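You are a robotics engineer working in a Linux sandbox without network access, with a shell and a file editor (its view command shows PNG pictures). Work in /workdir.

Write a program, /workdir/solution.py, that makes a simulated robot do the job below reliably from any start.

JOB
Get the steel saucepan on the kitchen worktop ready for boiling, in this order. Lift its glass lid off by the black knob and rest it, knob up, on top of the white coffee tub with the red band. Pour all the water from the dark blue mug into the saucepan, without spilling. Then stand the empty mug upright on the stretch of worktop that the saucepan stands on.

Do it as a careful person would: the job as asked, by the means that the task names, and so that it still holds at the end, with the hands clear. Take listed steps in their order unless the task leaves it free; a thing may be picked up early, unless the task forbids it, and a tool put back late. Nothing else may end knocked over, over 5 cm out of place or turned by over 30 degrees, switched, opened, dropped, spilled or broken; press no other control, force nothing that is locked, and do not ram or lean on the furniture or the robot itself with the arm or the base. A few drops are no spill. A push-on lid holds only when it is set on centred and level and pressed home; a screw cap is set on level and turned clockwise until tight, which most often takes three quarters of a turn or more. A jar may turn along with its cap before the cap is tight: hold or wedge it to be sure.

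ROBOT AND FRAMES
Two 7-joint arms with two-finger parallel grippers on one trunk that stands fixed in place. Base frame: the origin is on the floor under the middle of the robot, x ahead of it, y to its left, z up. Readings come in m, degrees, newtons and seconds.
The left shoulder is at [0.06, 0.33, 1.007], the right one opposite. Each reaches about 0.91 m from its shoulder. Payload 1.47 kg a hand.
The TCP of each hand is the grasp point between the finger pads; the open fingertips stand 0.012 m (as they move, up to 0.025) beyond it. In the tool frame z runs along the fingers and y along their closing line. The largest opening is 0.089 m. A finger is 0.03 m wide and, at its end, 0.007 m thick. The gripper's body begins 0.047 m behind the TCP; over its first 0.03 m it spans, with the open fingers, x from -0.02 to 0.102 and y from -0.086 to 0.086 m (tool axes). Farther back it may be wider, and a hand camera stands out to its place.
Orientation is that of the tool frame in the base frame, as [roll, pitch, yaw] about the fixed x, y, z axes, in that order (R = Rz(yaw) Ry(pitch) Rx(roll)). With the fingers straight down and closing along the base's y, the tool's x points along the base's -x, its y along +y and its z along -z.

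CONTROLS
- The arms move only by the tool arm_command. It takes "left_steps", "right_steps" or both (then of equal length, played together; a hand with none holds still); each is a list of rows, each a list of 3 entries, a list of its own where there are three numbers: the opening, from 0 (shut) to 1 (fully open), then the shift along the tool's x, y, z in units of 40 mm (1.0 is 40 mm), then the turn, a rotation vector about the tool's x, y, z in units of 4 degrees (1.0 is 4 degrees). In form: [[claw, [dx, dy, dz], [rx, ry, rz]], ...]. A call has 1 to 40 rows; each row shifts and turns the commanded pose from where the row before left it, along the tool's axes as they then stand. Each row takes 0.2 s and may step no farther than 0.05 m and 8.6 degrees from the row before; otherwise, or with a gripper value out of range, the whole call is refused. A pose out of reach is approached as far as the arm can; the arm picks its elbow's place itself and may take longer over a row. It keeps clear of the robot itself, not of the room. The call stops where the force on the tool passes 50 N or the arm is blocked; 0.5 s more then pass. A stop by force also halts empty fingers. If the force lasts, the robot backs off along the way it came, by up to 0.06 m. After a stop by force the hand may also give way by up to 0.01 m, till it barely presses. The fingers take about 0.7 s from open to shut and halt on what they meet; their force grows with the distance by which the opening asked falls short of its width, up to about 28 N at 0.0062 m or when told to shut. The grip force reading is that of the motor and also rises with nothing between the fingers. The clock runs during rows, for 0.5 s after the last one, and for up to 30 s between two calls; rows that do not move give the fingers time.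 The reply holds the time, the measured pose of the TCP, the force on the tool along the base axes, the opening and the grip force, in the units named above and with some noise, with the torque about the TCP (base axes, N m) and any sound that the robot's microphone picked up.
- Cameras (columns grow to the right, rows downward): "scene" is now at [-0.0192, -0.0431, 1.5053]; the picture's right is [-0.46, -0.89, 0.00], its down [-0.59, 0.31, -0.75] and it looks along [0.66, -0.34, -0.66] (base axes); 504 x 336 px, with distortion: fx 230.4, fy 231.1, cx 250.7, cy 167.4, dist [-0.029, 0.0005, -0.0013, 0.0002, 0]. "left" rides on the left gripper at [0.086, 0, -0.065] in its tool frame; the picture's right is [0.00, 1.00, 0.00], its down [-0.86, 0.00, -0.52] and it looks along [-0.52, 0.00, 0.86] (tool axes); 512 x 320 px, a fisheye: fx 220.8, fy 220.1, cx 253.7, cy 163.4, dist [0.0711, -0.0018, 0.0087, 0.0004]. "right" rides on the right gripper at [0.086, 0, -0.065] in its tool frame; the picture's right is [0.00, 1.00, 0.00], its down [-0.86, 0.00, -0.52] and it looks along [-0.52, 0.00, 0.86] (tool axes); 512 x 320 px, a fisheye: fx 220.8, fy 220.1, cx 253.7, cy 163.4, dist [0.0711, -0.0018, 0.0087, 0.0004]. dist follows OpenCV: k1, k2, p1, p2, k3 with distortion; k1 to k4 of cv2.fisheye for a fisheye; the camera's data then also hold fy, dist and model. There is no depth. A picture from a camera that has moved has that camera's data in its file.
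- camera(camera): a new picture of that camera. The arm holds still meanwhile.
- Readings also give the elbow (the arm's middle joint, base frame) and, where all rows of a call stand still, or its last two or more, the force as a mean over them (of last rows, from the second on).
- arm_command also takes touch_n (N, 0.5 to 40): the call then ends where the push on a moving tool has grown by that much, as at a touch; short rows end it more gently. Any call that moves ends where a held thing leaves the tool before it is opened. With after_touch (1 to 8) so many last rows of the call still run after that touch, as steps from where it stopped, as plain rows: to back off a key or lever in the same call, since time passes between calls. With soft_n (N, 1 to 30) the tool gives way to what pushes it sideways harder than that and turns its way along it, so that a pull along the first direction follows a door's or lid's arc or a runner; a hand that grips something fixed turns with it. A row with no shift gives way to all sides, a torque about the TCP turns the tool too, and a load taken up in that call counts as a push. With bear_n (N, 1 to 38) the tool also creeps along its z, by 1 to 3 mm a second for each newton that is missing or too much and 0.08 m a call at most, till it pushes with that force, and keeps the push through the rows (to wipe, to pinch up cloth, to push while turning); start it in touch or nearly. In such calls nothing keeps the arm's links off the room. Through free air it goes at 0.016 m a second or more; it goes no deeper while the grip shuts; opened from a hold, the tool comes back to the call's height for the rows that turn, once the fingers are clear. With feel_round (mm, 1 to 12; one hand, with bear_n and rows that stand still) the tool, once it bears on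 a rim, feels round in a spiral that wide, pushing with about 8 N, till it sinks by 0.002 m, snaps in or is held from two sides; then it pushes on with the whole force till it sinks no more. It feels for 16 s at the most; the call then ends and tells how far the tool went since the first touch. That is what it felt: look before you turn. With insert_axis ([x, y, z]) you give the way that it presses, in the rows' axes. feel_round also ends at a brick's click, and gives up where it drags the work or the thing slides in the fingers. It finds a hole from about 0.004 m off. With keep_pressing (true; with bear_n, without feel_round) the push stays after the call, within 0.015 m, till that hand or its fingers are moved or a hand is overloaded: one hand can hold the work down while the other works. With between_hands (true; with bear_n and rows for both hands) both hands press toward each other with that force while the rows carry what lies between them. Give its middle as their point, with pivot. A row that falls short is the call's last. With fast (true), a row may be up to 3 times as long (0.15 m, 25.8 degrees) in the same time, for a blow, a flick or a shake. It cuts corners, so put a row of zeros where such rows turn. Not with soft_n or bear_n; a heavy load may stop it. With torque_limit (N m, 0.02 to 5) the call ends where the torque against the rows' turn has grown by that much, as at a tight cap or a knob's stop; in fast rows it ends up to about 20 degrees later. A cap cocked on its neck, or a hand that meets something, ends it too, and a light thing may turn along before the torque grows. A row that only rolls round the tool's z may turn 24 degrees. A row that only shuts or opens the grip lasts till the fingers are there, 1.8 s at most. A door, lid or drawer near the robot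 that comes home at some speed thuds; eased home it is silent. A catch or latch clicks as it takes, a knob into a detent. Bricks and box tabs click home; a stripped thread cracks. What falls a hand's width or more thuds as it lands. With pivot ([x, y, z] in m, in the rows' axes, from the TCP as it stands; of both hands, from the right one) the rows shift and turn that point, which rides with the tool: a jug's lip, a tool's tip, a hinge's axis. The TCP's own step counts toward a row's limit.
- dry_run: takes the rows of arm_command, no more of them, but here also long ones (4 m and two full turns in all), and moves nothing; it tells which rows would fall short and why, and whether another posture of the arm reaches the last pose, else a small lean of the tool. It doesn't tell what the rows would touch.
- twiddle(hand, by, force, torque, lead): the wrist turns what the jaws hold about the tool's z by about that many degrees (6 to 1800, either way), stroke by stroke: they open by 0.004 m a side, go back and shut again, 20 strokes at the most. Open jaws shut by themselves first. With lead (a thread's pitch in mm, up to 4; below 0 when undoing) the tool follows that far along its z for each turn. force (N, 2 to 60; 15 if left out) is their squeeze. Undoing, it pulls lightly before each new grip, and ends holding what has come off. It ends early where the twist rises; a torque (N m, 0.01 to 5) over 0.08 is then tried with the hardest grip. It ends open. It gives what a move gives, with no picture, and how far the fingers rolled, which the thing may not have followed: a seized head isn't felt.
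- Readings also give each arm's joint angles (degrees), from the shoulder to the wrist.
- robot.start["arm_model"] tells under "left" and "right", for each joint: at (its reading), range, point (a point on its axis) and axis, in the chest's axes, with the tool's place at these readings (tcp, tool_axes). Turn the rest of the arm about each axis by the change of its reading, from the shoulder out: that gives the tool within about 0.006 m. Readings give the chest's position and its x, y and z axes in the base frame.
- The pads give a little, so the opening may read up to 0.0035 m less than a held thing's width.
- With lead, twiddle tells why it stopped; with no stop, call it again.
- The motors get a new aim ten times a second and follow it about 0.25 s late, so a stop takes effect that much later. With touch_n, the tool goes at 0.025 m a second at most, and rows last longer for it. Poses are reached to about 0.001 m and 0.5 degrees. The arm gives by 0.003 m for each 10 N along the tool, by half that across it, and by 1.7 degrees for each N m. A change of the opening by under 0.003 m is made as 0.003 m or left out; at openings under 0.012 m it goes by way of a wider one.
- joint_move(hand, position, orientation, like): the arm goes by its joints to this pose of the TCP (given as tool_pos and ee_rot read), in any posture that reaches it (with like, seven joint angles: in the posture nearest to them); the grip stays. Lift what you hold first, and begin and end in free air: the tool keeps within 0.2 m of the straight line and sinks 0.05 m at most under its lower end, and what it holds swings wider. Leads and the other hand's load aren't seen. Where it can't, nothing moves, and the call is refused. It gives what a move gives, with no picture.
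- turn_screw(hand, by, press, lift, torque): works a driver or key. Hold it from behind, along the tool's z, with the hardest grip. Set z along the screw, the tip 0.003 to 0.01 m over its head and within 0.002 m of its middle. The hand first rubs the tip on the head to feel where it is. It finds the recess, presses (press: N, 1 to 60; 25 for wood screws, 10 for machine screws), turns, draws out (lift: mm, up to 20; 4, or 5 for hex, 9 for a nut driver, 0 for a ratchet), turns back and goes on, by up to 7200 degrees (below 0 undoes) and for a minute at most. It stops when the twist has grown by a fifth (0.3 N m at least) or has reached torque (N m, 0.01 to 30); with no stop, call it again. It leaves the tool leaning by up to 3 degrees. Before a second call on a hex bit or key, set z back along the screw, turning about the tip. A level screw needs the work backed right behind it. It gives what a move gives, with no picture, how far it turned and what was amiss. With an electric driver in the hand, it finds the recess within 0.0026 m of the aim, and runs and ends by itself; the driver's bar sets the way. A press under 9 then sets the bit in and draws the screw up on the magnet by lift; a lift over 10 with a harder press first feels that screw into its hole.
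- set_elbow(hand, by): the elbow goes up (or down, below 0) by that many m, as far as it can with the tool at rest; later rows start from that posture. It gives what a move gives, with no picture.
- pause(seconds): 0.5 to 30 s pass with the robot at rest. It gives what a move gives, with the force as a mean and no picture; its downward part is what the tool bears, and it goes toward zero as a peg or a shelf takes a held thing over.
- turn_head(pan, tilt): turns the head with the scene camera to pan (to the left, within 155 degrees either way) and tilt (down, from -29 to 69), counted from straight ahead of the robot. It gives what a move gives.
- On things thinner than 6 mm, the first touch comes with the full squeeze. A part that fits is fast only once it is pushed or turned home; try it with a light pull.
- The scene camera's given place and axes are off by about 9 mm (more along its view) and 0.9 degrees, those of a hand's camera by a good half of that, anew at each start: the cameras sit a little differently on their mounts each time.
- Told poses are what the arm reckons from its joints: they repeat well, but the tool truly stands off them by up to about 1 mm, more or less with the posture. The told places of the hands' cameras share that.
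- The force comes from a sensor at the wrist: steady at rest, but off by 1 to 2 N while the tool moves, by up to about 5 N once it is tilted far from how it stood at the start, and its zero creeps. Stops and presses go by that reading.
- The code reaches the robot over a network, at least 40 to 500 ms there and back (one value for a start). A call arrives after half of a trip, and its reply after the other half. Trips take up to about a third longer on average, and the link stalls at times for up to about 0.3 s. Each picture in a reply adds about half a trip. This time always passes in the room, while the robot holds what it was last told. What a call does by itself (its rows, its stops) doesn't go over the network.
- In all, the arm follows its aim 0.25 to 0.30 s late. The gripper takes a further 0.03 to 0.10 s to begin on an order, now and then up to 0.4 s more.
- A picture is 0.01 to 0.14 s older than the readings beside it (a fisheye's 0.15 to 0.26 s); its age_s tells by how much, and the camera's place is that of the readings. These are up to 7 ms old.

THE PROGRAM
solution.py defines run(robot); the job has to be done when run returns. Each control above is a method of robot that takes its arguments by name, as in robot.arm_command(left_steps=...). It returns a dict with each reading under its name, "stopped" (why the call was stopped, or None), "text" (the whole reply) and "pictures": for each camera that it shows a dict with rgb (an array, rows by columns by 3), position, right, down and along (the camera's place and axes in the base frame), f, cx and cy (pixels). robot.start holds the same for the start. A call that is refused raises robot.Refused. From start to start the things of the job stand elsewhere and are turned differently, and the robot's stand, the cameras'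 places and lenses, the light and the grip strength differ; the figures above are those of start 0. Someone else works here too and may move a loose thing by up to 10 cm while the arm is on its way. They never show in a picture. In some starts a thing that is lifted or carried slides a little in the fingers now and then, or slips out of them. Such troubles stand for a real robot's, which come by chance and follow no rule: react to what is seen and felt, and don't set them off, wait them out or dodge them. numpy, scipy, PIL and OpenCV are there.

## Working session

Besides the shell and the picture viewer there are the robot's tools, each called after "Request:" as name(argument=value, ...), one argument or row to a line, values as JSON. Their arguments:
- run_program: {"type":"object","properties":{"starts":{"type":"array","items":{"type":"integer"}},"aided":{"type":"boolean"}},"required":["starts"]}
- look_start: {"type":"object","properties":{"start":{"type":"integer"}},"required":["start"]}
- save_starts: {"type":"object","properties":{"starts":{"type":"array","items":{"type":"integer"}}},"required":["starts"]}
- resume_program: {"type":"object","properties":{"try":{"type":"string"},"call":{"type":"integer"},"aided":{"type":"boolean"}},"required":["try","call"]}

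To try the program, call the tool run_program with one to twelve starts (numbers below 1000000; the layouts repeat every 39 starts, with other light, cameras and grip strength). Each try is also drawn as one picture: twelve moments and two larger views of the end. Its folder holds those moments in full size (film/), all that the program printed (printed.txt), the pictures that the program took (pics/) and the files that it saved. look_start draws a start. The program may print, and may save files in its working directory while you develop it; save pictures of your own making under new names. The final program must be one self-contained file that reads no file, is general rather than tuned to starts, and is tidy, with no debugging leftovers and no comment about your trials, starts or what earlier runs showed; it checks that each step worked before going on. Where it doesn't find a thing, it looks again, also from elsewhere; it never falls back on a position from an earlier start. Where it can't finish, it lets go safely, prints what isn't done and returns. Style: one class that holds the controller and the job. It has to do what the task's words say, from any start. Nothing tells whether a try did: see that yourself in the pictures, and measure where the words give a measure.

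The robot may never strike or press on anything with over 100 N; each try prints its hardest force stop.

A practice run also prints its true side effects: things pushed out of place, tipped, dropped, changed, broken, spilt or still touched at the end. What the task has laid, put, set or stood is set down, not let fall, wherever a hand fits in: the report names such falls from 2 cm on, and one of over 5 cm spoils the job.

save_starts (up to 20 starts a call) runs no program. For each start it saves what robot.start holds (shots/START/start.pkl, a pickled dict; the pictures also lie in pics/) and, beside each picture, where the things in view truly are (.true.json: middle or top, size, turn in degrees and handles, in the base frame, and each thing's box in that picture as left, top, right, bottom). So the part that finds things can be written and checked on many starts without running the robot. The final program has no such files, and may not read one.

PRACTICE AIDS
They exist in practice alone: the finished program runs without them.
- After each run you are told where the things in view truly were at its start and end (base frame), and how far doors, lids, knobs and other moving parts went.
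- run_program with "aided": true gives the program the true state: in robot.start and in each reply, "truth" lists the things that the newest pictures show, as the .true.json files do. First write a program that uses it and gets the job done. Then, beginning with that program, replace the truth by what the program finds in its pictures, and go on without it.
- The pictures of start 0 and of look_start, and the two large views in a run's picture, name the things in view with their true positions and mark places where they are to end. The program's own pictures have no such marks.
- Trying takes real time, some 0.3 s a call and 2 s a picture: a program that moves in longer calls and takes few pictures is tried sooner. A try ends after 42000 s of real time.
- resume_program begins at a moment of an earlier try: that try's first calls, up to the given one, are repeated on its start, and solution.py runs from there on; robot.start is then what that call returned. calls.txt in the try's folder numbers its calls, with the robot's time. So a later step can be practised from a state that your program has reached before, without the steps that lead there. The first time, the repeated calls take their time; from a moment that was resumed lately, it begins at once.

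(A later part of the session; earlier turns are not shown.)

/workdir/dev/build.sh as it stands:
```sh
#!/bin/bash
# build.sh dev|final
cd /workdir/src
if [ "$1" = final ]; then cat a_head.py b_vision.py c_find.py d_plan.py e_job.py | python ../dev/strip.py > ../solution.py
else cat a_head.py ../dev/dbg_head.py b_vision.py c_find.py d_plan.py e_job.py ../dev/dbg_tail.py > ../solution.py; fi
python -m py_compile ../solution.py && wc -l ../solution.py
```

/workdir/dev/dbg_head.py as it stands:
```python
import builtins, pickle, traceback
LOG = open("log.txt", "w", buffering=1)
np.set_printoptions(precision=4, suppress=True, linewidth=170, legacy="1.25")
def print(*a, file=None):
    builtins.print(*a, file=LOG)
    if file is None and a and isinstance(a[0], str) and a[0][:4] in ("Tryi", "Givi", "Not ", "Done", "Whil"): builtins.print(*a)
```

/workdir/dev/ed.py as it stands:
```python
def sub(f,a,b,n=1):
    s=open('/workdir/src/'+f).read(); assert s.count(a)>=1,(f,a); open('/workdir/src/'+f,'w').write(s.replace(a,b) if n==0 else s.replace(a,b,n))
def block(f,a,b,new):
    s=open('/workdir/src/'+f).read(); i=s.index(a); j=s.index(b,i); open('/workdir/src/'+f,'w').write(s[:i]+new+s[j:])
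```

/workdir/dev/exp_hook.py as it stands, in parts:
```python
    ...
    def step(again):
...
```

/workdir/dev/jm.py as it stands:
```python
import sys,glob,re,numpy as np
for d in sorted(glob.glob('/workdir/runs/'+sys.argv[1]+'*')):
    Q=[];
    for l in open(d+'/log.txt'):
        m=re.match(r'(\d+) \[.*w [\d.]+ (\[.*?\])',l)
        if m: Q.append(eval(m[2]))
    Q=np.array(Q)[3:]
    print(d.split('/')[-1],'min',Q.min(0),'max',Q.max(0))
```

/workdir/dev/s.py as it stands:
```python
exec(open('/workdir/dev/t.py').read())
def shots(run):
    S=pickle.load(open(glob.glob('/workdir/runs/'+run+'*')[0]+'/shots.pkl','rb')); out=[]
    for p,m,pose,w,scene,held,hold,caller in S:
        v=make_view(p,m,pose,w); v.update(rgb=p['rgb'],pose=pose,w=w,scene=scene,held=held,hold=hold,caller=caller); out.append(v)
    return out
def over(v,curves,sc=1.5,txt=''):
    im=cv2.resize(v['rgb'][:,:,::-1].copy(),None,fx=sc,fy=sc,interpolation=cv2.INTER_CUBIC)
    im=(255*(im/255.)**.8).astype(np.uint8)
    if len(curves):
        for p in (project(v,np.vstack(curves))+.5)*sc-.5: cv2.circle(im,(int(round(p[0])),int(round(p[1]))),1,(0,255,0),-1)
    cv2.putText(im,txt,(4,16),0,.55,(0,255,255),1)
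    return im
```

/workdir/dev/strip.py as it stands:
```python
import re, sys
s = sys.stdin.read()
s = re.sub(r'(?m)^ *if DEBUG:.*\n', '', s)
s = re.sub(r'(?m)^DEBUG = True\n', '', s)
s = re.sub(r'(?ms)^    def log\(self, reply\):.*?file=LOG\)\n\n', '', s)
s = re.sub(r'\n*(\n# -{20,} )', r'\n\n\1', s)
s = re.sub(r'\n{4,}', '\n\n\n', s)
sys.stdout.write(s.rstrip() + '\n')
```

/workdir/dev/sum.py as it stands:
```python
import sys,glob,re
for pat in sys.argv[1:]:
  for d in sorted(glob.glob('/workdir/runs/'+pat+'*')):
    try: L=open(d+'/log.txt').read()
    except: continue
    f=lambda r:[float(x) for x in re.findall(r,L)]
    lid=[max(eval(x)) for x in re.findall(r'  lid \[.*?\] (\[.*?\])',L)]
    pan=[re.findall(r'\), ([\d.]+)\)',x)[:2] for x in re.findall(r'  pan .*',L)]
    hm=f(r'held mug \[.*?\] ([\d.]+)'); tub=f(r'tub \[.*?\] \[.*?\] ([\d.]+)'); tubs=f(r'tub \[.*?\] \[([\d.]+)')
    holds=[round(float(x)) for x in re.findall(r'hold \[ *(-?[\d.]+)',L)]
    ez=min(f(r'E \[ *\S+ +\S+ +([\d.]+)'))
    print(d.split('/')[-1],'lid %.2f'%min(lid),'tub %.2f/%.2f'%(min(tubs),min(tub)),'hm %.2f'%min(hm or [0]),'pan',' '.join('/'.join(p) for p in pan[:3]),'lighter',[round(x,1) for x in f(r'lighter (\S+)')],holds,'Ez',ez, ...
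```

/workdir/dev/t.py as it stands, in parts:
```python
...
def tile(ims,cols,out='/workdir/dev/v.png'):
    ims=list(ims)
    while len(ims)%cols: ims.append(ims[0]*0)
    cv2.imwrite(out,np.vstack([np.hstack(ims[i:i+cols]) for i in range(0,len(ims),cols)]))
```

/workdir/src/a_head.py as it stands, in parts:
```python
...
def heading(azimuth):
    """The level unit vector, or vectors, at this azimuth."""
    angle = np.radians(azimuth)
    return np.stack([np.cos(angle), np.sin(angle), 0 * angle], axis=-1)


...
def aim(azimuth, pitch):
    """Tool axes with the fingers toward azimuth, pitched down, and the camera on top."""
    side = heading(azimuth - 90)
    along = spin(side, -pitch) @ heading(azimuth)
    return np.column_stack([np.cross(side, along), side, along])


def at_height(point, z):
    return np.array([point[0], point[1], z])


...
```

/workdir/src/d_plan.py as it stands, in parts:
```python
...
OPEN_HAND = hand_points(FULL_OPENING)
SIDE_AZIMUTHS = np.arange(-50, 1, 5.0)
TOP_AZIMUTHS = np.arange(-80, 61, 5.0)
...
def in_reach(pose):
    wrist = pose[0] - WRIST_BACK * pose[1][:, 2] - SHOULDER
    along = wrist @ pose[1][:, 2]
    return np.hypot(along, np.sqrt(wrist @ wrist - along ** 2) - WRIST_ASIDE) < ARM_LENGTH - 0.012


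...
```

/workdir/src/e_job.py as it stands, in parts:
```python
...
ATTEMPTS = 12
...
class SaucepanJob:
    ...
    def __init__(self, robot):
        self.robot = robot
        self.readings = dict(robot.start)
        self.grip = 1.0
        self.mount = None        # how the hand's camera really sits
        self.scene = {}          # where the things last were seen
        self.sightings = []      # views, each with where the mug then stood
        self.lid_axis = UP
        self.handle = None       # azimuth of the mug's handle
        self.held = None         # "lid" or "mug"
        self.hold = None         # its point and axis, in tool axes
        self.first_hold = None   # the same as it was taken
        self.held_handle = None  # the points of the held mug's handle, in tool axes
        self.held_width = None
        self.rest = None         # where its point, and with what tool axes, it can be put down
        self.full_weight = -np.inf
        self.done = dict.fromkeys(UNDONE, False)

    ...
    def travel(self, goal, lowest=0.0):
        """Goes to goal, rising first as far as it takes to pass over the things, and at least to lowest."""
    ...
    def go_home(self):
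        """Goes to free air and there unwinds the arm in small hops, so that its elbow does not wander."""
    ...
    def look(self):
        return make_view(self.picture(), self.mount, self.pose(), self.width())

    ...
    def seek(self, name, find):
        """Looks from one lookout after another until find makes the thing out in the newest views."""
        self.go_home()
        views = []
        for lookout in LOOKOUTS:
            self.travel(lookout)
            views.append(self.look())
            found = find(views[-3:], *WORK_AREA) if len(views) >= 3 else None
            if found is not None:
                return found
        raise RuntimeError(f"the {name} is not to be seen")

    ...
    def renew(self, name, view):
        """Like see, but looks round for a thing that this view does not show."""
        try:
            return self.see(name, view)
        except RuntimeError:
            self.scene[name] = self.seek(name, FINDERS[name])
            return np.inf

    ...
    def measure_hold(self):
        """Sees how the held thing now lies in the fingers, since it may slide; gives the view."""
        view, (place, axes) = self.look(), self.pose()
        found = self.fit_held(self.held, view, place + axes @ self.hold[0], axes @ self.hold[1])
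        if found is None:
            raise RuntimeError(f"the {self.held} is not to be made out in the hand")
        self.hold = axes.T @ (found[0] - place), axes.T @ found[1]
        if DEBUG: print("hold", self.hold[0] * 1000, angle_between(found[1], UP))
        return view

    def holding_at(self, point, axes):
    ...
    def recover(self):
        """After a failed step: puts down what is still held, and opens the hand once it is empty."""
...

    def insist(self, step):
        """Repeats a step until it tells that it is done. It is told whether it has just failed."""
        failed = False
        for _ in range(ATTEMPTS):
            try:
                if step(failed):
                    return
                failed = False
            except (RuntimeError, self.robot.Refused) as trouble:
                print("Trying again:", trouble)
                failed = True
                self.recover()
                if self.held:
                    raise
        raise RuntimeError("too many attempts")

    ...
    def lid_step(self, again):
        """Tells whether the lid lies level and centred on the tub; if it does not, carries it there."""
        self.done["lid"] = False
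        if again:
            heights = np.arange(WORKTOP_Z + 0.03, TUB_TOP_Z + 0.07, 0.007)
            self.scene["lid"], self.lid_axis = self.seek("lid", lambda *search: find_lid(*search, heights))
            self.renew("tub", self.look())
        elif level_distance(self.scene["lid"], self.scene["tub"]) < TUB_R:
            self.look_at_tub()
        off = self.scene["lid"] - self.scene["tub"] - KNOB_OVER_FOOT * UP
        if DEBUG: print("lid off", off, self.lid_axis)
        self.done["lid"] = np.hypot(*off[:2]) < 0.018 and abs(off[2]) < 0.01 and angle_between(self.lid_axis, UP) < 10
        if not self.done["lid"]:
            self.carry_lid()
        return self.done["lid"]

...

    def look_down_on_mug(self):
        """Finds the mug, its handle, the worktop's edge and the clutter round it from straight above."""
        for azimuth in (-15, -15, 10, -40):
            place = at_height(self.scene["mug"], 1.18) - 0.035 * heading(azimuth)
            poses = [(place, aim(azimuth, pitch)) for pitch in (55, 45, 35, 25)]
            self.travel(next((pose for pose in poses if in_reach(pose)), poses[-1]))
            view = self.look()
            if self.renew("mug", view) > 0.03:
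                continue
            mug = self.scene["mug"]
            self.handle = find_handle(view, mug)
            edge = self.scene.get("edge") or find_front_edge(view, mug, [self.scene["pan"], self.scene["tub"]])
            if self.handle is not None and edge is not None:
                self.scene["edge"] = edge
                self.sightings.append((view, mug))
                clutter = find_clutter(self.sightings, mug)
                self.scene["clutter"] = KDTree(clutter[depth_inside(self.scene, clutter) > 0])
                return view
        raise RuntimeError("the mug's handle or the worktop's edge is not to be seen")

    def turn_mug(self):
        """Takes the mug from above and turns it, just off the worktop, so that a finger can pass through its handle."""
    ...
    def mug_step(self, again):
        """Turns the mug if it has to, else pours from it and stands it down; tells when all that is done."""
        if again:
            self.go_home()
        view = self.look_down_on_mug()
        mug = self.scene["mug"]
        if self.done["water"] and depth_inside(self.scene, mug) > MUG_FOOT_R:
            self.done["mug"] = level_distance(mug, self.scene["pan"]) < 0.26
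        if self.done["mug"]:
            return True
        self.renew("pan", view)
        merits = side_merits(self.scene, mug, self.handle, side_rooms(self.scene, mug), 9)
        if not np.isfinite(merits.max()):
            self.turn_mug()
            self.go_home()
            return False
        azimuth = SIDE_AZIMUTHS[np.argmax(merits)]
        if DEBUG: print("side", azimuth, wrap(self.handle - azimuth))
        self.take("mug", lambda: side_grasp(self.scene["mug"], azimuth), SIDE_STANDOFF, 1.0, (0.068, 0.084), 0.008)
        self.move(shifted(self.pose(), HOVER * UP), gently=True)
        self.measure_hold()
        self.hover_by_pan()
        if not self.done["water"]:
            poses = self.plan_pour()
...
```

```bash
cd /workdir/dev && cat show.py t.py; sed -n 1,40p pk5.py; python show.py 036_start73 2 1 19 27
```

```text
exec(open('/workdir/dev/s.py').read())
# show.py run scale cols idx...
S=shots(sys.argv[1]); sc=float(sys.argv[2])
tile([over(S[int(i)],[],sc,i+' '+S[int(i)]['caller']) for i in sys.argv[4:]],int(sys.argv[3]))
import sys,glob,pickle,time,json
src=''.join(open(f).read() for f in sorted(glob.glob('/workdir/src/[a-d]_*.py')))
exec(src)
np.set_printoptions(precision=4,suppress=True,linewidth=170)
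def tool_of(c):
    A=np.array([c['right'],c['down'],c['along']]).T
    a=np.radians(31.14); B=np.array([[0,1,0],[-np.cos(a),0,-np.sin(a)],[-np.sin(a),0,np.cos(a)]]).T
    R=A@B.T; return np.array(c['position'])-R@[0.086,0,-0.065],R
def data(d):
    D=pickle.load(open(d+'/data.pkl','rb')); T={}
    for r in D:
        for t in r['truth']:
            if t['name']=='mug' and abs(t['size'][2]-.098)>.002: continue
            T[t['name']]=t
    m=T['mug']; mug=np.array(m['centre'])-0.0195*heading(m['yaw'])
    return D,dict(pan=np.array(T['saucepan lid']['centre']),mug=mug,yaw=m['yaw'],tub=np.array(T['coffee tub']['centre']))
def rtool(L): return np.array(L['right_tool_pos']),Rotation.from_euler('xyz',L['right_ee_rot'],degrees=True).as_matrix()
def sets():
    for d in sorted(glob.glob('/workdir/runs/01[01]_start*')):
        D,T=data(d); C=[r['pictures']['right'] for r in D]
        m=find_mount(C[:4],rtool(D[3]['last']))
        yield d[-7:],m,[make_view(c,m,rtool(r['last']),r['last']['right_gripper_width'])|{'rgb':c['rgb']} for c,r in zip(C,D)],T
def load(p):
    c=json.load(open(p.replace('.png','.json'))); c['rgb']=cv2.imread(p)[:,:,::-1].copy(); return c
def draw(v,curves,sc=3,half=60,mid=None):
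    uv=project(v,np.vstack(curves)); m=(uv.mean(0) if mid is None else mid)
    M=np.array([[sc,0,sc*(half-m[0])],[0,sc,sc*(half-m[1])]]); im=cv2.warpAffine(v['rgb'][:,:,::-1].copy(),M,(int(2*half*sc),)*2,flags=cv2.INTER_CUBIC)
    im=(255*(im/255.)**.7).astype(np.uint8)
    for p in uv@M[:,:2].T+M[:,2]: cv2.circle(im,(int(round(p[0])),int(round(p[1]))),1,(0,255,0),-1)
    return im
def tile(ims,cols,out='/workdir/dev/v.png'):
    ims=list(ims)
    while len(ims)%cols: ims.append(ims[0]*0)
    cv2.imwrite(out,np.vstack([np.hstack(ims[i:i+cols]) for i in range(0,len(ims),cols)]))
exec(open('/workdir/dev/s.py').read())
DEBUG=False
T=[]
for d in sorted(glob.glob('/workdir/runs/01[3-7]_*')+glob.glob('/workdir/runs/02[5-9]_*')):
    try: S=shots(d.split('/')[-1])
    except Exception: continue
    out=[]
    for v in S:
        if v['caller']=='measure_hold' and v['held']=='mug':
            t=time.time();place,axes=v['pose']; r=fit_held_mug(v,place+axes@v['hold'][0],axes@v['hold'][1],axes[:,1]); T.append(time.time()-t)
            out.append('None' if r is None else '%d/%d'%(round(1000*(axes.T@(r[0]-place))[0]),np.degrees(np.arcsin((axes.T@r[1])[2]))+10))
        if v['caller']=='check_between_fingers' and v['w']>0.08:
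            r=fit_held_mug(v,v['scene']['mug'],UP,v['pose'][1][:,1]); out.append('None' if r is None else 'c%d'%(1000*np.linalg.norm(r[0]-v['scene']['mug'])))
    print(d[-11:],' '.join(out[:16]))
print(np.mean(T))
```

View /workdir/dev/v.png

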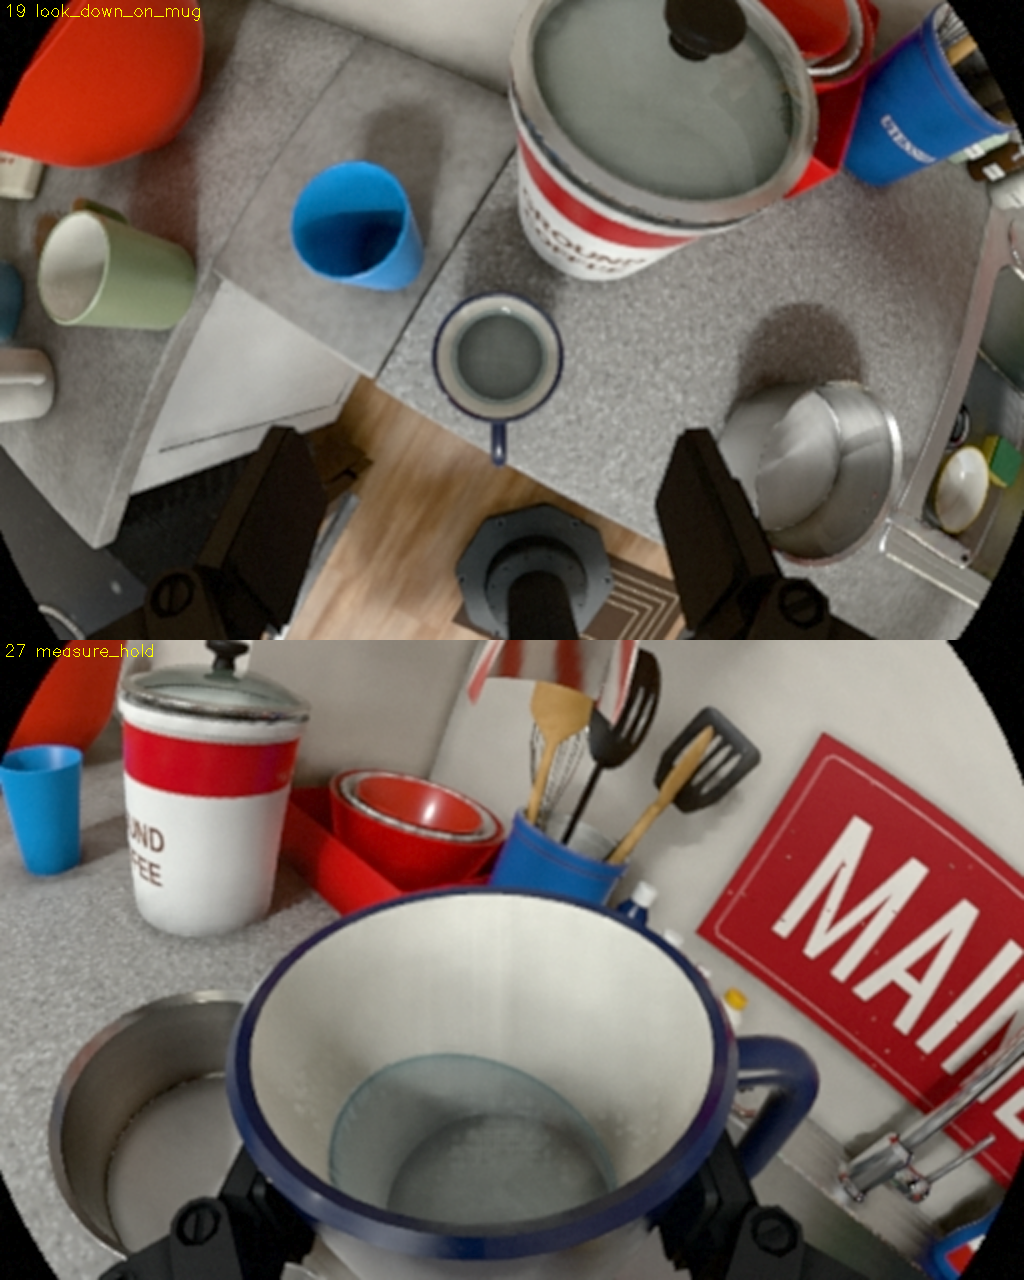

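```bash
cd /workdir && cat > /tmp/e.py <<'EOF'
exec(open('/workdir/dev/ed.py').read())
sub('d_plan.py','SIDE_AZIMUTHS = np.arange(-50, 1, 5.0)','SIDE_AZIMUTHS = np.arange(-50, -14, 5.0)')
block('e_job.py','    def look_down_on_mug(self):','            if self.renew("mug", view)','''    def look_down_on(self, name, azimuth):
        place = at_height(self.scene[name], 1.18) - 0.035 * heading(azimuth)
        poses = [(place, aim(azimuth, pitch)) for pitch in (55, 45, 35, 25)]
        self.travel(next((pose for pose in poses if in_reach(pose)), poses[-1]))
        return self.look()

    def study_mug(self):
        """Finds the mug, its handle, the worktop's edge and the clutter round it from straight above."""
        for azimuth in (-15, -15, 10, -40):
            view = self.look_down_on("mug", azimuth)
''')
sub('e_job.py','''                return view
        raise RuntimeError("the mug's handle''','''                return
        raise RuntimeError("the mug's handle''')
sub('e_job.py','''        if again:
            self.go_home()
        view = self.look_down_on_mug()
''','''        self.go_home()
        self.renew("pan", self.look_down_on("pan", -15))
        self.study_mug()
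''')
sub('e_job.py','''        self.renew("pan", view)
        merits''','''        merits''')
sub('e_job.py','''            self.turn_mug()
            self.go_home()
''','''            self.turn_mug()
''')
EOF
python /tmp/e.py && dev/build.sh dev && cd dev && python p3.py | grep -v "by 0.000 side -25" ; grep -n "again" ../src/e_job.py
```

```text
1233 ../solution.py
1 -112.0 side -25.0 off -87 room 0.050 stand 0.187 d0.083 az -20.0 0.1
2 146.0 turn -55.0->35.0 by 0.000 side -35.0 off -89 room 0.022 stand 0.173 d0.081 az -40.0 1.0
5 -3.0 turn 40.0->-60.0 by 0.000 side -15.0 off -88 room 0.050 stand 0.179 d0.080 az -30.0 0.9
7 -110.0 side -25.0 off -85 room 0.049 stand 0.181 d0.075 az -30.0 0.0
11 137.0 turn -60.0->40.0 by 0.000 side -35.0 off -88 room 0.022 stand 0.178 d0.082 az -30.0 0.9
14 -112.0 side -25.0 off -87 room 0.049 stand 0.189 d0.084 az -20.0 0.1
20 -4.0 turn 40.0->-60.0 by 0.000 side -20.0 off -84 room 0.050 stand 0.176 d0.074 az -30.0 0.9
25 -13.0 turn 30.0->-65.0 by 0.000 side -20.0 off -88 room 0.050 stand 0.178 d0.075 az -30.0 0.9
26 -95.0 side -15.0 off -80 room 0.038 stand 0.174 d0.086 az -40.0 0.1
27 -121.0 side -35.0 off -86 room 0.024 stand 0.177 d0.080 az -30.0 0.1
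29 -140.0 side -50.0 off -90 room 0.042 stand 0.167 d0.065 az -50.0 0.0
32 -144.0 side -50.0 off -94 room 0.050 stand 0.178 d0.082 az -30.0 0.1
34 166.0 turn -50.0->25.0 by 0.000 side -30.0 off -89 room 0.033 stand 0.187 d0.082 az -20.0 0.9
36 128.0 turn -50.0->60.0 by 0.076 side -35.0 off -87 room 0.050 stand 0.187 d0.077 az -20.0 0.9
37 138.0 turn -65.0->45.0 by 0.054 side -25.0 off -87 room 0.037 stand 0.178 d0.074 az -30.0 0.9
13 93 [-0.257  0.002] 0.119 NO PLAN 
31
318:                print("Trying again:", trouble)
327:    def lid_step(self, again):
330:        if again:
420:    def mug_step(self, again):
```

```bash
cd /workdir && cat > /tmp/e.py <<'EOF'
exec(open('/workdir/dev/ed.py').read())
block('e_job.py','    def insist(self, step):','                self.recover()','''    def insist(self, step):
        """Repeats a step until it tells that it is done."""
        for _ in range(ATTEMPTS):
            try:
                finished, self.just_failed = step(), False
                if finished:
                    return
            except (RuntimeError, self.robot.Refused) as trouble:
                print("Trying again:", trouble)
                self.just_failed = True
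''')
sub('e_job.py','def lid_step(self, again):','def lid_step(self):')
sub('e_job.py','def mug_step(self, again):','def mug_step(self):')
sub('e_job.py','        if again:\n','        if self.just_failed:\n')
sub('e_job.py','        self.done = dict','        self.just_failed = False\n        self.done = dict')
EOF
python /tmp/e.py && dev/build.sh dev && grep -n "again\|look_down_on_mug" dev/*.py src/*.py | head -20
```

```text
1233 ../solution.py
dev/exp_handle.py:6:        j.look_down_on_mug()
dev/exp_hook.py:4:    def step(again):
dev/exp_hook.py:5:        if again: j.go_home()
dev/exp_hook.py:6:        j.look_down_on_mug()
dev/exp_hook.py:29:                print("Trying again", e); j.recover()
dev/fault_tail.py:22:_ld = SaucepanJob.look_down_on_mug
dev/fault_tail.py:30:SaucepanJob.see, SaucepanJob.take, SaucepanJob.aim_pour, SaucepanJob.look_down_on_mug = see, take, aim_pour, ld
dev/final_v1.py:4:found by matching circles of its size to the pictures, and is looked at again before it is touched.
dev/final_v1.py:990:                print("Trying again:", trouble)
dev/final_v1.py:999:    def lid_step(self, again):
dev/final_v1.py:1002:        if again:
dev/final_v1.py:1053:    def look_down_on_mug(self):
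dev/final_v1.py:1087:    def mug_step(self, again):
dev/final_v1.py:1089:        if again:
dev/final_v1.py:1091:        view = self.look_down_on_mug()
dev/x.py:5:        if v['caller'] in('take','look_down_on_mug') and 'tub' in v['scene'] and v['w']>.08:
src/a_head.py:4:found by matching circles of its size to the pictures, and is looked at again before it is touched.
src/e_job.py:318:                print("Trying again:", trouble)
```

Request:
run_program(
  starts=[73,44,48,64,10,76,26,29,35,17],
)

```text
start 73: the program ran to its end; ended at 232 s after 106 calls; force stops 0; side effects: none; picture: runs/037_start73/film.png
truly, at the start (base frame, m): saucepan lid middle [0.509, -0.311, 1.008], turned -135.0 degrees; coffee tub middle [0.776, -0.198, 1.004], turned -135.0 degrees; mug middle [0.652, -0.079, 0.959], turned 166.0 degrees; saucepan middle [0.459, -0.361, 0.951], turned -135.0 degrees; left kitchen worktop top [0.715, -0.371, 0.91], turned -135.0 degrees; striped dish towel middle [0.593, -0.397, 1.379], its own corners [[0.585, -0.381, 1.164], [0.586, -0.437, 1.18], [0.524, -0.379, 1.581], [0.644, -0.375, 1.492]], 14% lying open
truly, at the end (base frame, m): saucepan lid middle [0.777, -0.199, 1.126], turned -134.0 degrees; coffee tub middle [0.776, -0.198, 1.004], turned -136.0 degrees; mug middle [0.589, -0.18, 0.959], turned -119.0 degrees; saucepan middle [0.46, -0.362, 0.951], turned -135.0 degrees; left kitchen worktop top [0.715, -0.371, 0.91], turned -135.0 degrees; lid middle [0.776, -0.198, 1.096], turned -136.0 degrees; striped dish towel middle [0.593, -0.397, 1.379], its own corners [[0.585, -0.381, 1.164], [0.586, -0.437, 1.18], [0.524, -0.379, 1.581], [0.644, -0.375, 1.492]], 14% lying open; plastic cup middle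 [0.778, -0.014, 0.965], turned -135.0 degrees
Trying again: the lid slipped out of the fingers
Done.

start 44: the program ran to its end; ended at 185 s after 85 calls; force stops 0; side effects: none; picture: runs/037_start44/film.png
truly, at the start (base frame, m): saucepan lid middle [0.545, -0.276, 1.008], turned -135.0 degrees; coffee tub middle [0.788, -0.201, 1.004], turned -135.0 degrees; mug middle [0.688, -0.075, 0.959], turned -3.0 degrees; saucepan middle [0.495, -0.326, 0.951], turned -135.0 degrees; left kitchen worktop top [0.75, -0.336, 0.91], turned -135.0 degrees; striped dish towel middle [0.629, -0.361, 1.379], its own corners [[0.62, -0.345, 1.164], [0.622, -0.402, 1.18], [0.559, -0.344, 1.581], [0.679, -0.34, 1.492]], 14% lying open; lid middle [0.788, -0.201, 1.096], turned -135.0 degrees
truly, at the end (base frame, m): saucepan lid middle [0.791, -0.2, 1.126], turned -131.0 degrees; coffee tub middle [0.788, -0.201, 1.004], turned -135.0 degrees; mug middle [0.635, -0.139, 0.959], turned -108.0 degrees; saucepan middle [0.495, -0.326, 0.951], turned -135.0 degrees; left kitchen worktop top [0.75, -0.336, 0.91], turned -135.0 degrees; lid middle [0.788, -0.201, 1.096], turned -135.0 degrees; striped dish towel middle [0.629, -0.361, 1.379], its own corners [[0.62, -0.345, 1.164], [0.622, -0.402, 1.18], [0.559, -0.344, 1.581], [0.679, -0.34, 1.492]], 14% lying open; plastic cup middle [0.813, 0.021, 0.965], turned -135.0 degrees
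Done.

start 48: the program ran to its end; ended at 239 s after 110 calls; force stops 0; side effects: none; picture: runs/037_start48/film.png
truly, at the start (base frame, m): saucepan lid middle [0.509, -0.311, 1.008], turned -135.0 degrees; coffee tub middle [0.753, -0.237, 1.004], turned -135.0 degrees; mug middle [0.645, -0.088, 0.959], turned -29.0 degrees; saucepan middle [0.459, -0.361, 0.951], turned -135.0 degrees; left kitchen worktop top [0.715, -0.372, 0.91], turned -135.0 degrees; striped dish towel middle [0.593, -0.397, 1.379], its own corners [[0.585, -0.381, 1.164], [0.586, -0.437, 1.18], [0.524, -0.379, 1.581], [0.643, -0.375, 1.492]], 14% lying open
truly, at the end (base frame, m): saucepan lid middle [0.755, -0.235, 1.126], turned -132.0 degrees; coffee tub middle [0.753, -0.237, 1.004], turned -136.0 degrees; mug middle [0.59, -0.177, 0.959], turned -115.0 degrees; saucepan middle [0.459, -0.361, 0.951], turned -135.0 degrees; left kitchen worktop top [0.715, -0.372, 0.91], turned -135.0 degrees; lid middle [0.753, -0.237, 1.096], turned -136.0 degrees; striped dish towel middle [0.593, -0.397, 1.379], its own corners [[0.585, -0.381, 1.164], [0.586, -0.437, 1.18], [0.524, -0.379, 1.581], [0.643, -0.375, 1.492]], 14% lying open; plastic cup middle [0.778, -0.014, 0.965], turned -135.0 degrees
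Trying again: the pan is not where it was
Done.

start 64: the program ran to its end; ended at 248 s after 105 calls; force stops 0; side effects: none; picture: runs/037_start64/film.png
truly, at the start (base frame, m): saucepan lid middle [0.545, -0.346, 1.008], turned -135.0 degrees; coffee tub middle [0.803, -0.258, 1.004], turned -52.0 degrees; mug middle [0.683, -0.116, 0.959], turned -13.0 degrees; saucepan middle [0.495, -0.396, 0.951], turned -135.0 degrees; left kitchen worktop top [0.75, -0.407, 0.91], turned -135.0 degrees
truly, at the end (base frame, m): saucepan lid middle [0.801, -0.255, 1.126], turned -131.0 degrees; coffee tub middle [0.803, -0.259, 1.004], turned -53.0 degrees; mug middle [0.628, -0.208, 0.959], turned -117.0 degrees; saucepan middle [0.495, -0.396, 0.951], turned -135.0 degrees; left kitchen worktop top [0.75, -0.407, 0.91], turned -135.0 degrees; lid middle [0.803, -0.259, 1.096], turned -53.0 degrees; plastic cup middle [0.813, -0.049, 0.965], turned -135.0 degrees; striped dish towel middle [0.629, -0.432, 1.379], its own corners [[0.62, -0.416, 1.164], [0.622, -0.473, 1.18], [0.559, -0.415, 1.581], [0.679, -0.41, 1.492]], 14% lying open
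Trying again: the lid slipped out of the fingers
Done.

start 10: the program ran to its end; ended at 300 s after 156 calls; force stops 0; side effects: none; picture: runs/037_start10/film.png
truly, at the start (base frame, m): saucepan lid middle [0.509, -0.311, 1.008], turned -135.0 degrees; coffee tub middle [0.753, -0.237, 1.004], turned -135.0 degrees; mug middle [0.627, -0.116, 0.959], turned 55.0 degrees; saucepan middle [0.459, -0.361, 0.951], turned -135.0 degrees; left kitchen worktop top [0.715, -0.372, 0.91], turned -135.0 degrees; striped dish towel middle [0.593, -0.397, 1.379], its own corners [[0.585, -0.381, 1.164], [0.586, -0.437, 1.18], [0.524, -0.379, 1.581], [0.643, -0.375, 1.492]], 14% lying open
truly, at the end (base frame, m): saucepan lid middle [0.758, -0.233, 1.126], turned -135.0 degrees; coffee tub middle [0.753, -0.237, 1.004], turned -135.0 degrees; mug middle [0.576, -0.174, 0.959], turned -134.0 degrees; saucepan middle [0.458, -0.362, 0.951], turned -135.0 degrees; left kitchen worktop top [0.715, -0.372, 0.91], turned -135.0 degrees; lid middle [0.753, -0.237, 1.096], turned -135.0 degrees; striped dish towel middle [0.593, -0.397, 1.379], its own corners [[0.585, -0.381, 1.164], [0.586, -0.437, 1.18], [0.524, -0.379, 1.581], [0.643, -0.375, 1.492]], 14% lying open; plastic cup middle [0.778, -0.014, 0.965], turned -135.0 degrees
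Trying again: the lid slipped out of the fingers
Trying again: the lid slipped out of the fingers
Done.

start 76: the program ran to its end; ended at 212 s after 107 calls; force stops 0; side effects: none; picture: runs/037_start76/film.png
truly, at the start (base frame, m): saucepan lid middle [0.509, -0.311, 1.008], turned -135.0 degrees; coffee tub middle [0.753, -0.237, 1.004], turned -135.0 degrees; mug middle [0.593, -0.173, 0.959], turned 138.0 degrees; saucepan middle [0.459, -0.361, 0.951], turned -135.0 degrees; left kitchen worktop top [0.715, -0.371, 0.91], turned -135.0 degrees; striped dish towel middle [0.593, -0.397, 1.379], its own corners [[0.585, -0.381, 1.164], [0.586, -0.437, 1.18], [0.524, -0.379, 1.581], [0.644, -0.375, 1.492]], 14% lying open
truly, at the end (base frame, m): saucepan lid middle [0.753, -0.234, 1.126], turned -134.0 degrees; coffee tub middle [0.753, -0.237, 1.004], turned -135.0 degrees; mug middle [0.593, -0.176, 0.959], turned -102.0 degrees; saucepan middle [0.46, -0.362, 0.951], turned -135.0 degrees; left kitchen worktop top [0.715, -0.371, 0.91], turned -135.0 degrees; lid middle [0.753, -0.237, 1.096], turned -135.0 degrees; striped dish towel middle [0.593, -0.397, 1.379], its own corners [[0.585, -0.381, 1.164], [0.586, -0.437, 1.18], [0.524, -0.379, 1.581], [0.644, -0.375, 1.492]], 14% lying open; plastic cup middle [0.778, -0.014, 0.965], turned -135.0 degrees
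Trying again: the lid slipped out of the fingers
Done.

start 26: the program ran to its end; ended at 171 s after 85 calls; force stops 0; side effects: none; picture: runs/037_start26/film.png
truly, at the start (base frame, m): saucepan lid middle [0.509, -0.382, 1.008], turned -135.0 degrees; coffee tub middle [0.753, -0.307, 1.004], turned -135.0 degrees; mug middle [0.583, -0.216, 0.959], turned -95.0 degrees; saucepan middle [0.459, -0.432, 0.951], turned -135.0 degrees; left kitchen worktop top [0.715, -0.442, 0.91], turned -135.0 degrees; striped dish towel middle [0.593, -0.467, 1.379], its own corners [[0.585, -0.451, 1.164], [0.586, -0.508, 1.18], [0.524, -0.45, 1.581], [0.644, -0.446, 1.492]], 14% lying open
truly, at the end (base frame, m): saucepan lid middle [0.754, -0.307, 1.126], turned -135.0 degrees; coffee tub middle [0.753, -0.307, 1.004], turned -135.0 degrees; mug middle [0.575, -0.242, 0.959], turned -118.0 degrees; saucepan middle [0.459, -0.431, 0.951], turned -135.0 degrees; left kitchen worktop top [0.715, -0.442, 0.91], turned -135.0 degrees; lid middle [0.753, -0.307, 1.096], turned -135.0 degrees; plastic cup middle [0.778, -0.085, 0.965], turned -135.0 degrees; striped dish towel middle [0.593, -0.467, 1.379], its own corners [[0.585, -0.451, 1.164], [0.586, -0.508, 1.18], [0.524, -0.45, 1.581], [0.644, -0.446, 1.492]], 14% lying open
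Done.

start 29: the program ran to its end; ended at 151 s after 70 calls; force stops 0; side effects: none; picture: runs/037_start29/film.png
truly, at the start (base frame, m): saucepan lid middle [0.545, -0.346, 1.008], turned -135.0 degrees; coffee tub middle [0.75, -0.243, 1.004], turned 138.0 degrees; mug middle [0.672, -0.128, 0.959], turned -140.0 degrees; saucepan middle [0.495, -0.396, 0.951], turned -135.0 degrees; left kitchen worktop top [0.75, -0.407, 0.91], turned -135.0 degrees; striped dish towel middle [0.629, -0.432, 1.379], its own corners [[0.62, -0.416, 1.164], [0.622, -0.473, 1.18], [0.559, -0.415, 1.581], [0.679, -0.41, 1.492]], 14% lying open
truly, at the end (base frame, m): saucepan lid middle [0.751, -0.242, 1.126], turned -132.0 degrees; coffee tub middle [0.749, -0.244, 1.004], turned 138.0 degrees; mug middle [0.614, -0.206, 0.959], turned -118.0 degrees; saucepan middle [0.495, -0.396, 0.951], turned -135.0 degrees; left kitchen worktop top [0.75, -0.407, 0.91], turned -135.0 degrees; lid middle [0.749, -0.244, 1.096], turned 138.0 degrees; plastic cup middle [0.813, -0.049, 0.965], turned -135.0 degrees; striped dish towel middle [0.629, -0.432, 1.379], its own corners [[0.62, -0.416, 1.164], [0.622, -0.473, 1.18], [0.559, -0.415, 1.581], [0.679, -0.41, 1.492]], 14% lying open
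Done.

start 35: the program ran to its end; ended at 217 s after 103 calls; force stops 0; side effects: none; picture: runs/037_start35/film.png
truly, at the start (base frame, m): saucepan lid middle [0.509, -0.382, 1.008], turned -135.0 degrees; coffee tub middle [0.784, -0.276, 1.004], turned -124.0 degrees; mug middle [0.615, -0.19, 0.959], turned 44.0 degrees; saucepan middle [0.459, -0.432, 0.951], turned -135.0 degrees; left kitchen worktop top [0.715, -0.442, 0.91], turned -135.0 degrees
truly, at the end (base frame, m): saucepan lid middle [0.785, -0.275, 1.126], turned -135.0 degrees; coffee tub middle [0.783, -0.276, 1.004], turned -124.0 degrees; mug middle [0.585, -0.248, 0.959], turned -115.0 degrees; saucepan middle [0.459, -0.432, 0.951], turned -135.0 degrees; left kitchen worktop top [0.715, -0.442, 0.91], turned -135.0 degrees; lid middle [0.783, -0.276, 1.096], turned -124.0 degrees; plastic cup middle [0.778, -0.085, 0.965], turned -135.0 degrees; striped dish towel middle [0.593, -0.467, 1.379], its own corners [[0.585, -0.451, 1.164], [0.586, -0.508, 1.18], [0.524, -0.45, 1.581], [0.644, -0.446, 1.492]], 14% lying open
Done.

start 17: the program ran to its end; ended at 230 s after 102 calls; force stops 0; side effects: none; picture: runs/037_start17/film.png
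truly, at the start (base frame, m): saucepan lid middle [0.651, -0.311, 1.008], turned -135.0 degrees; coffee tub middle [0.894, -0.237, 1.004], turned -135.0 degrees; mug middle [0.802, -0.098, 0.959], turned 22.0 degrees; saucepan middle [0.601, -0.361, 0.951], turned -135.0 degrees; left kitchen worktop top [0.856, -0.372, 0.91], turned -135.0 degrees
truly, at the end (base frame, m): saucepan lid middle [0.898, -0.235, 1.126], turned -135.0 degrees; coffee tub middle [0.894, -0.237, 1.004], turned -135.0 degrees; mug middle [0.74, -0.17, 0.959], turned -107.0 degrees; saucepan middle [0.6, -0.361, 0.951], turned -135.0 degrees; left kitchen worktop top [0.856, -0.372, 0.91], turned -135.0 degrees; striped dish towel middle [0.735, -0.397, 1.379], its own corners [[0.726, -0.381, 1.164], [0.728, -0.437, 1.18], [0.665, -0.379, 1.581], [0.785, -0.375, 1.492]], 14% lying open; lid middle [0.894, -0.237, 1.096], turned -135.0 degrees
Done.
```

```bash
cd /workdir; python dev/sum.py 037; python dev/jm.py 037; grep -E "  pan|LOOK|Trying|hold \[" runs/037_start48/log.txt | cut -c1-170 | sed -n 10,50p
```

```text
037_start10 lid 0.70 tub 0.53/0.65 hm 0.82 pan 0.76/0.75 0.8/0.76 0.78/0.77 lighter [1.2] [-2, -2, -2, 44, 43, 44, 41, 38] Ez 1.15 ['-30.0 -90.0'] ['10.0, -25.0', '55.0, -75.0', '30.0, 15.0']
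037_start17 lid 0.79 tub 0.56/0.65 hm 0.89 pan 0.76/0.75 0.73/0.72 0.76/0.67 lighter [1.5] [-3, -2, 43, 43, 43, 43, 43] Ez 1.15 ['-25.0 -87.0'] ['45.0, -55.0', '60.0, 25.0']
037_start26 lid 0.75 tub 0.58/0.60 hm 0.90 pan 0.77/0.72 0.87/0.63 1.03/0.7 lighter [1.8] [-2, -1, 44, 44, 44, 44, 44] Ez 1.15 ['-40.0 -88.0'] ['45.0, 10.0']
037_start29 lid 0.74 tub 0.59/0.62 hm 0.93 pan 0.72/0.68 1.02/0.78 0.73/0.68 lighter [1.7] [-1, -3, 39, 38, 38, 38, 38] Ez 1.15 ['-50.0 -88.0'] []
037_start35 lid 0.71 tub 0.53/0.61 hm 0.84 pan 0.74/0.68 0.75/0.72 0.76/0.76 lighter [1.8] [-2, -2, 45, 44, 45, 45, 45] Ez 1.15 ['-25.0 -85.0'] ['0.0, -25.0', '55.0, -75.0']
037_start44 lid 0.71 tub 0.61/0.62 hm 0.88 pan 0.75/0.66 0.81/0.66 0.99/0.64 lighter [1.2] [-1, -4, 43, 43, 39, 42, 38] Ez 1.15 ['-15.0 -87.0'] ['40.0, -60.0']
037_start48 lid 0.78 tub 0.59/0.59 hm 0.85 pan 0.76/0.74 0.71/0.68 0.53/0.52 lighter [1.6] [-3, -4, 43, 43, 43, 43, 43, 41, 41, 40, 39] Ez 1.1 ['-20.0 -88.0', '-50.0 -88.0'] ['15.0, -65.0']
037_start64 lid 0.72 tub 0.57/0.60 hm 0.92 pan 0.81/0.77 0.79/0.79 0.79/0.67 lighter [1.5] [-3, -3, -5, 45, 46, 45, 45, 45] Ez 1.15 ['-25.0 -87.0'] ['30.0, -65.0']
037_start73 lid 0.75 tub 0.55/0.65 hm 0.84 pan 0.8/0.71 0.76/0.67 0.76/0.61 lighter [1.5] [-2, -1, 42, 43, 40, 41, 40] Ez 1.15 ['-25.0 -89.0'] ['-50.0, 30.0']
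037_start76 lid 0.77 tub 0.57/0.67 hm 0.80 pan 0.7/0.7 0.71/0.7 0.79/0.7 lighter [1.3] [-1, -1, -1, 44, 43, 42, 42, 37] Ez 1.15 ['-25.0 -85.0'] ['-65.0, 45.0']
037_start10 min [-114  -70  -22   58 -161   -8  -77] max [ 43  37 116 167  49  99 145]
037_start17 min [ -35  -70  -21   50 -165  -14  -58] max [ 34  47  59 154  12  85 161]
037_start26 min [ -32  -70  -21   83 -167  -11  -73] max [ 30  30  60 169  48 110 148]
037_start29 min [ -43  -70  -21   77 -165  -12  -15] max [ 34  48  59 164   1 107 150]
037_start35 min [ -32  -70  -21   79 -167  -11  -84] max [ 30  24  59 169  50  94 147]
037_start44 min [-124  -70  -21   43 -166   -7  -15] max [ 37  48 127 161   2 102 150]
037_start48 min [ -52  -81  -25   54 -164   -9  -15] max [ 29  42  68 171   3 119 146]
037_start64 min [ -44  -70  -21   51 -168  -13  -26] max [ 36  42  61 164  18  96 153]
037_start73 min [-119  -70  -21   68 -165   -9  -19] max [ 33  35 130 168   2  87 144]
037_start76 min [-111  -70  -21   83 -170   -8  -61] max [ 35  27 114 168  45 100 148]
  pan [(array([ 0.5122, -0.3194]), 0.76), (array([ 0.3802, -0.2034]), 0.74), (array([ 0.5102, -0.3114]), 0.73)]
LOOK 7 look_down_on t=61
LOOK 8 take t=65
LOOK 9 check_between_fingers t=70
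LOOK 10 look_down_on t=94
  pan [(array([ 0.3862, -0.1994]), 0.71), (array([ 0.5142, -0.3154]), 0.68), (array([ 0.4022, -0.1914]), 0.68)]
LOOK 11 look_down_on t=97
LOOK 12 take t=101
LOOK 13 check_between_fingers t=106
LOOK 14 measure_hold t=110
hold [42.9545 -0.1361 -1.267 ] 0.8829290542013198
LOOK 15 measure_hold t=115
hold [43.1215 -0.17   -1.0334] 0.3351300365812735
LOOK 16 measure_hold t=126
hold [42.9667 -0.3721 -1.1426] 20.631770374975016
  pan [(array([ 0.3162, -0.1074]), 0.53), (array([ 0.3282, -0.0694]), 0.52), (array([ 0.3062, -0.1014]), 0.52)]
Trying again: the pan is not where it was
LOOK 17 measure_hold t=129
hold [42.9124 -0.2825 -1.1575] 20.631922089202472
LOOK 18 look_down_on t=153
  pan [(array([ 0.5082, -0.3094]), 0.86), (array([ 0.3322, -0.0694]), 0.58), (array([ 0.3342, -0.0994]), 0.55)]
LOOK 19 look_down_on t=157
LOOK 20 take t=160
LOOK 21 check_between_fingers t=166
LOOK 22 measure_hold t=170
hold [43.0983 -0.1018 -3.2148] 1.031087626040488
LOOK 23 measure_hold t=174
hold [40.5264  0.2516 -4.0992] 0.563057642164739
LOOK 24 measure_hold t=185
hold [40.5745  0.3562 -4.4186] 20.934467776097797
  pan [(array([ 0.5062, -0.3134]), 1.0), (array([ 0.4922, -0.2474]), 0.61), (array([ 0.5862, -0.3554]), 0.6)]
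LOOK 25 measure_hold t=196
hold [40.3893 -0.0255 -4.2299] 114.53171940746441
LOOK 26 measure_hold t=213
hold [39.371  -0.1995 -6.7961] 2.1733847324276305
LOOK 27 look_down_on t=229
  pan [(array([ 0.3982, -0.1854]), 0.73), (array([ 0.3842, -0.1974]), 0.72), (array([ 0.3762, -0.2074]), 0.72)]
LOOK 28 look_down_on t=233
LOOK 29 look_at_tub t=235
```

```bash
cd /workdir/dev && cat s.py && cat > pv.py <<'EOF'
exec(open('/workdir/dev/s.py').read())
ims=[]
for r in ['037_start48','037_start76','037_start17','037_start64','037_start29','037_start10']:
    S=shots(r); L=[v for v in S if v['caller']=='look_down_on'][0::2]
    v=L[-1] if r in('037_start29','037_start10') else L[0]
    ims.append(over(v,[],1.25,r))
tile(ims,2)
EOF
python pv.py
```

```text
exec(open('/workdir/dev/t.py').read())
def shots(run):
    S=pickle.load(open(glob.glob('/workdir/runs/'+run+'*')[0]+'/shots.pkl','rb')); out=[]
    for p,m,pose,w,scene,held,hold,caller in S:
        v=make_view(p,m,pose,w); v.update(rgb=p['rgb'],pose=pose,w=w,scene=scene,held=held,hold=hold,caller=caller); out.append(v)
    return out
def over(v,curves,sc=1.5,txt=''):
    im=cv2.resize(v['rgb'][:,:,::-1].copy(),None,fx=sc,fy=sc,interpolation=cv2.INTER_CUBIC)
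    im=(255*(im/255.)**.8).astype(np.uint8)
    if len(curves):
        for p in (project(v,np.vstack(curves))+.5)*sc-.5: cv2.circle(im,(int(round(p[0])),int(round(p[1]))),1,(0,255,0),-1)
    cv2.putText(im,txt,(4,16),0,.55,(0,255,255),1)
    return im
```

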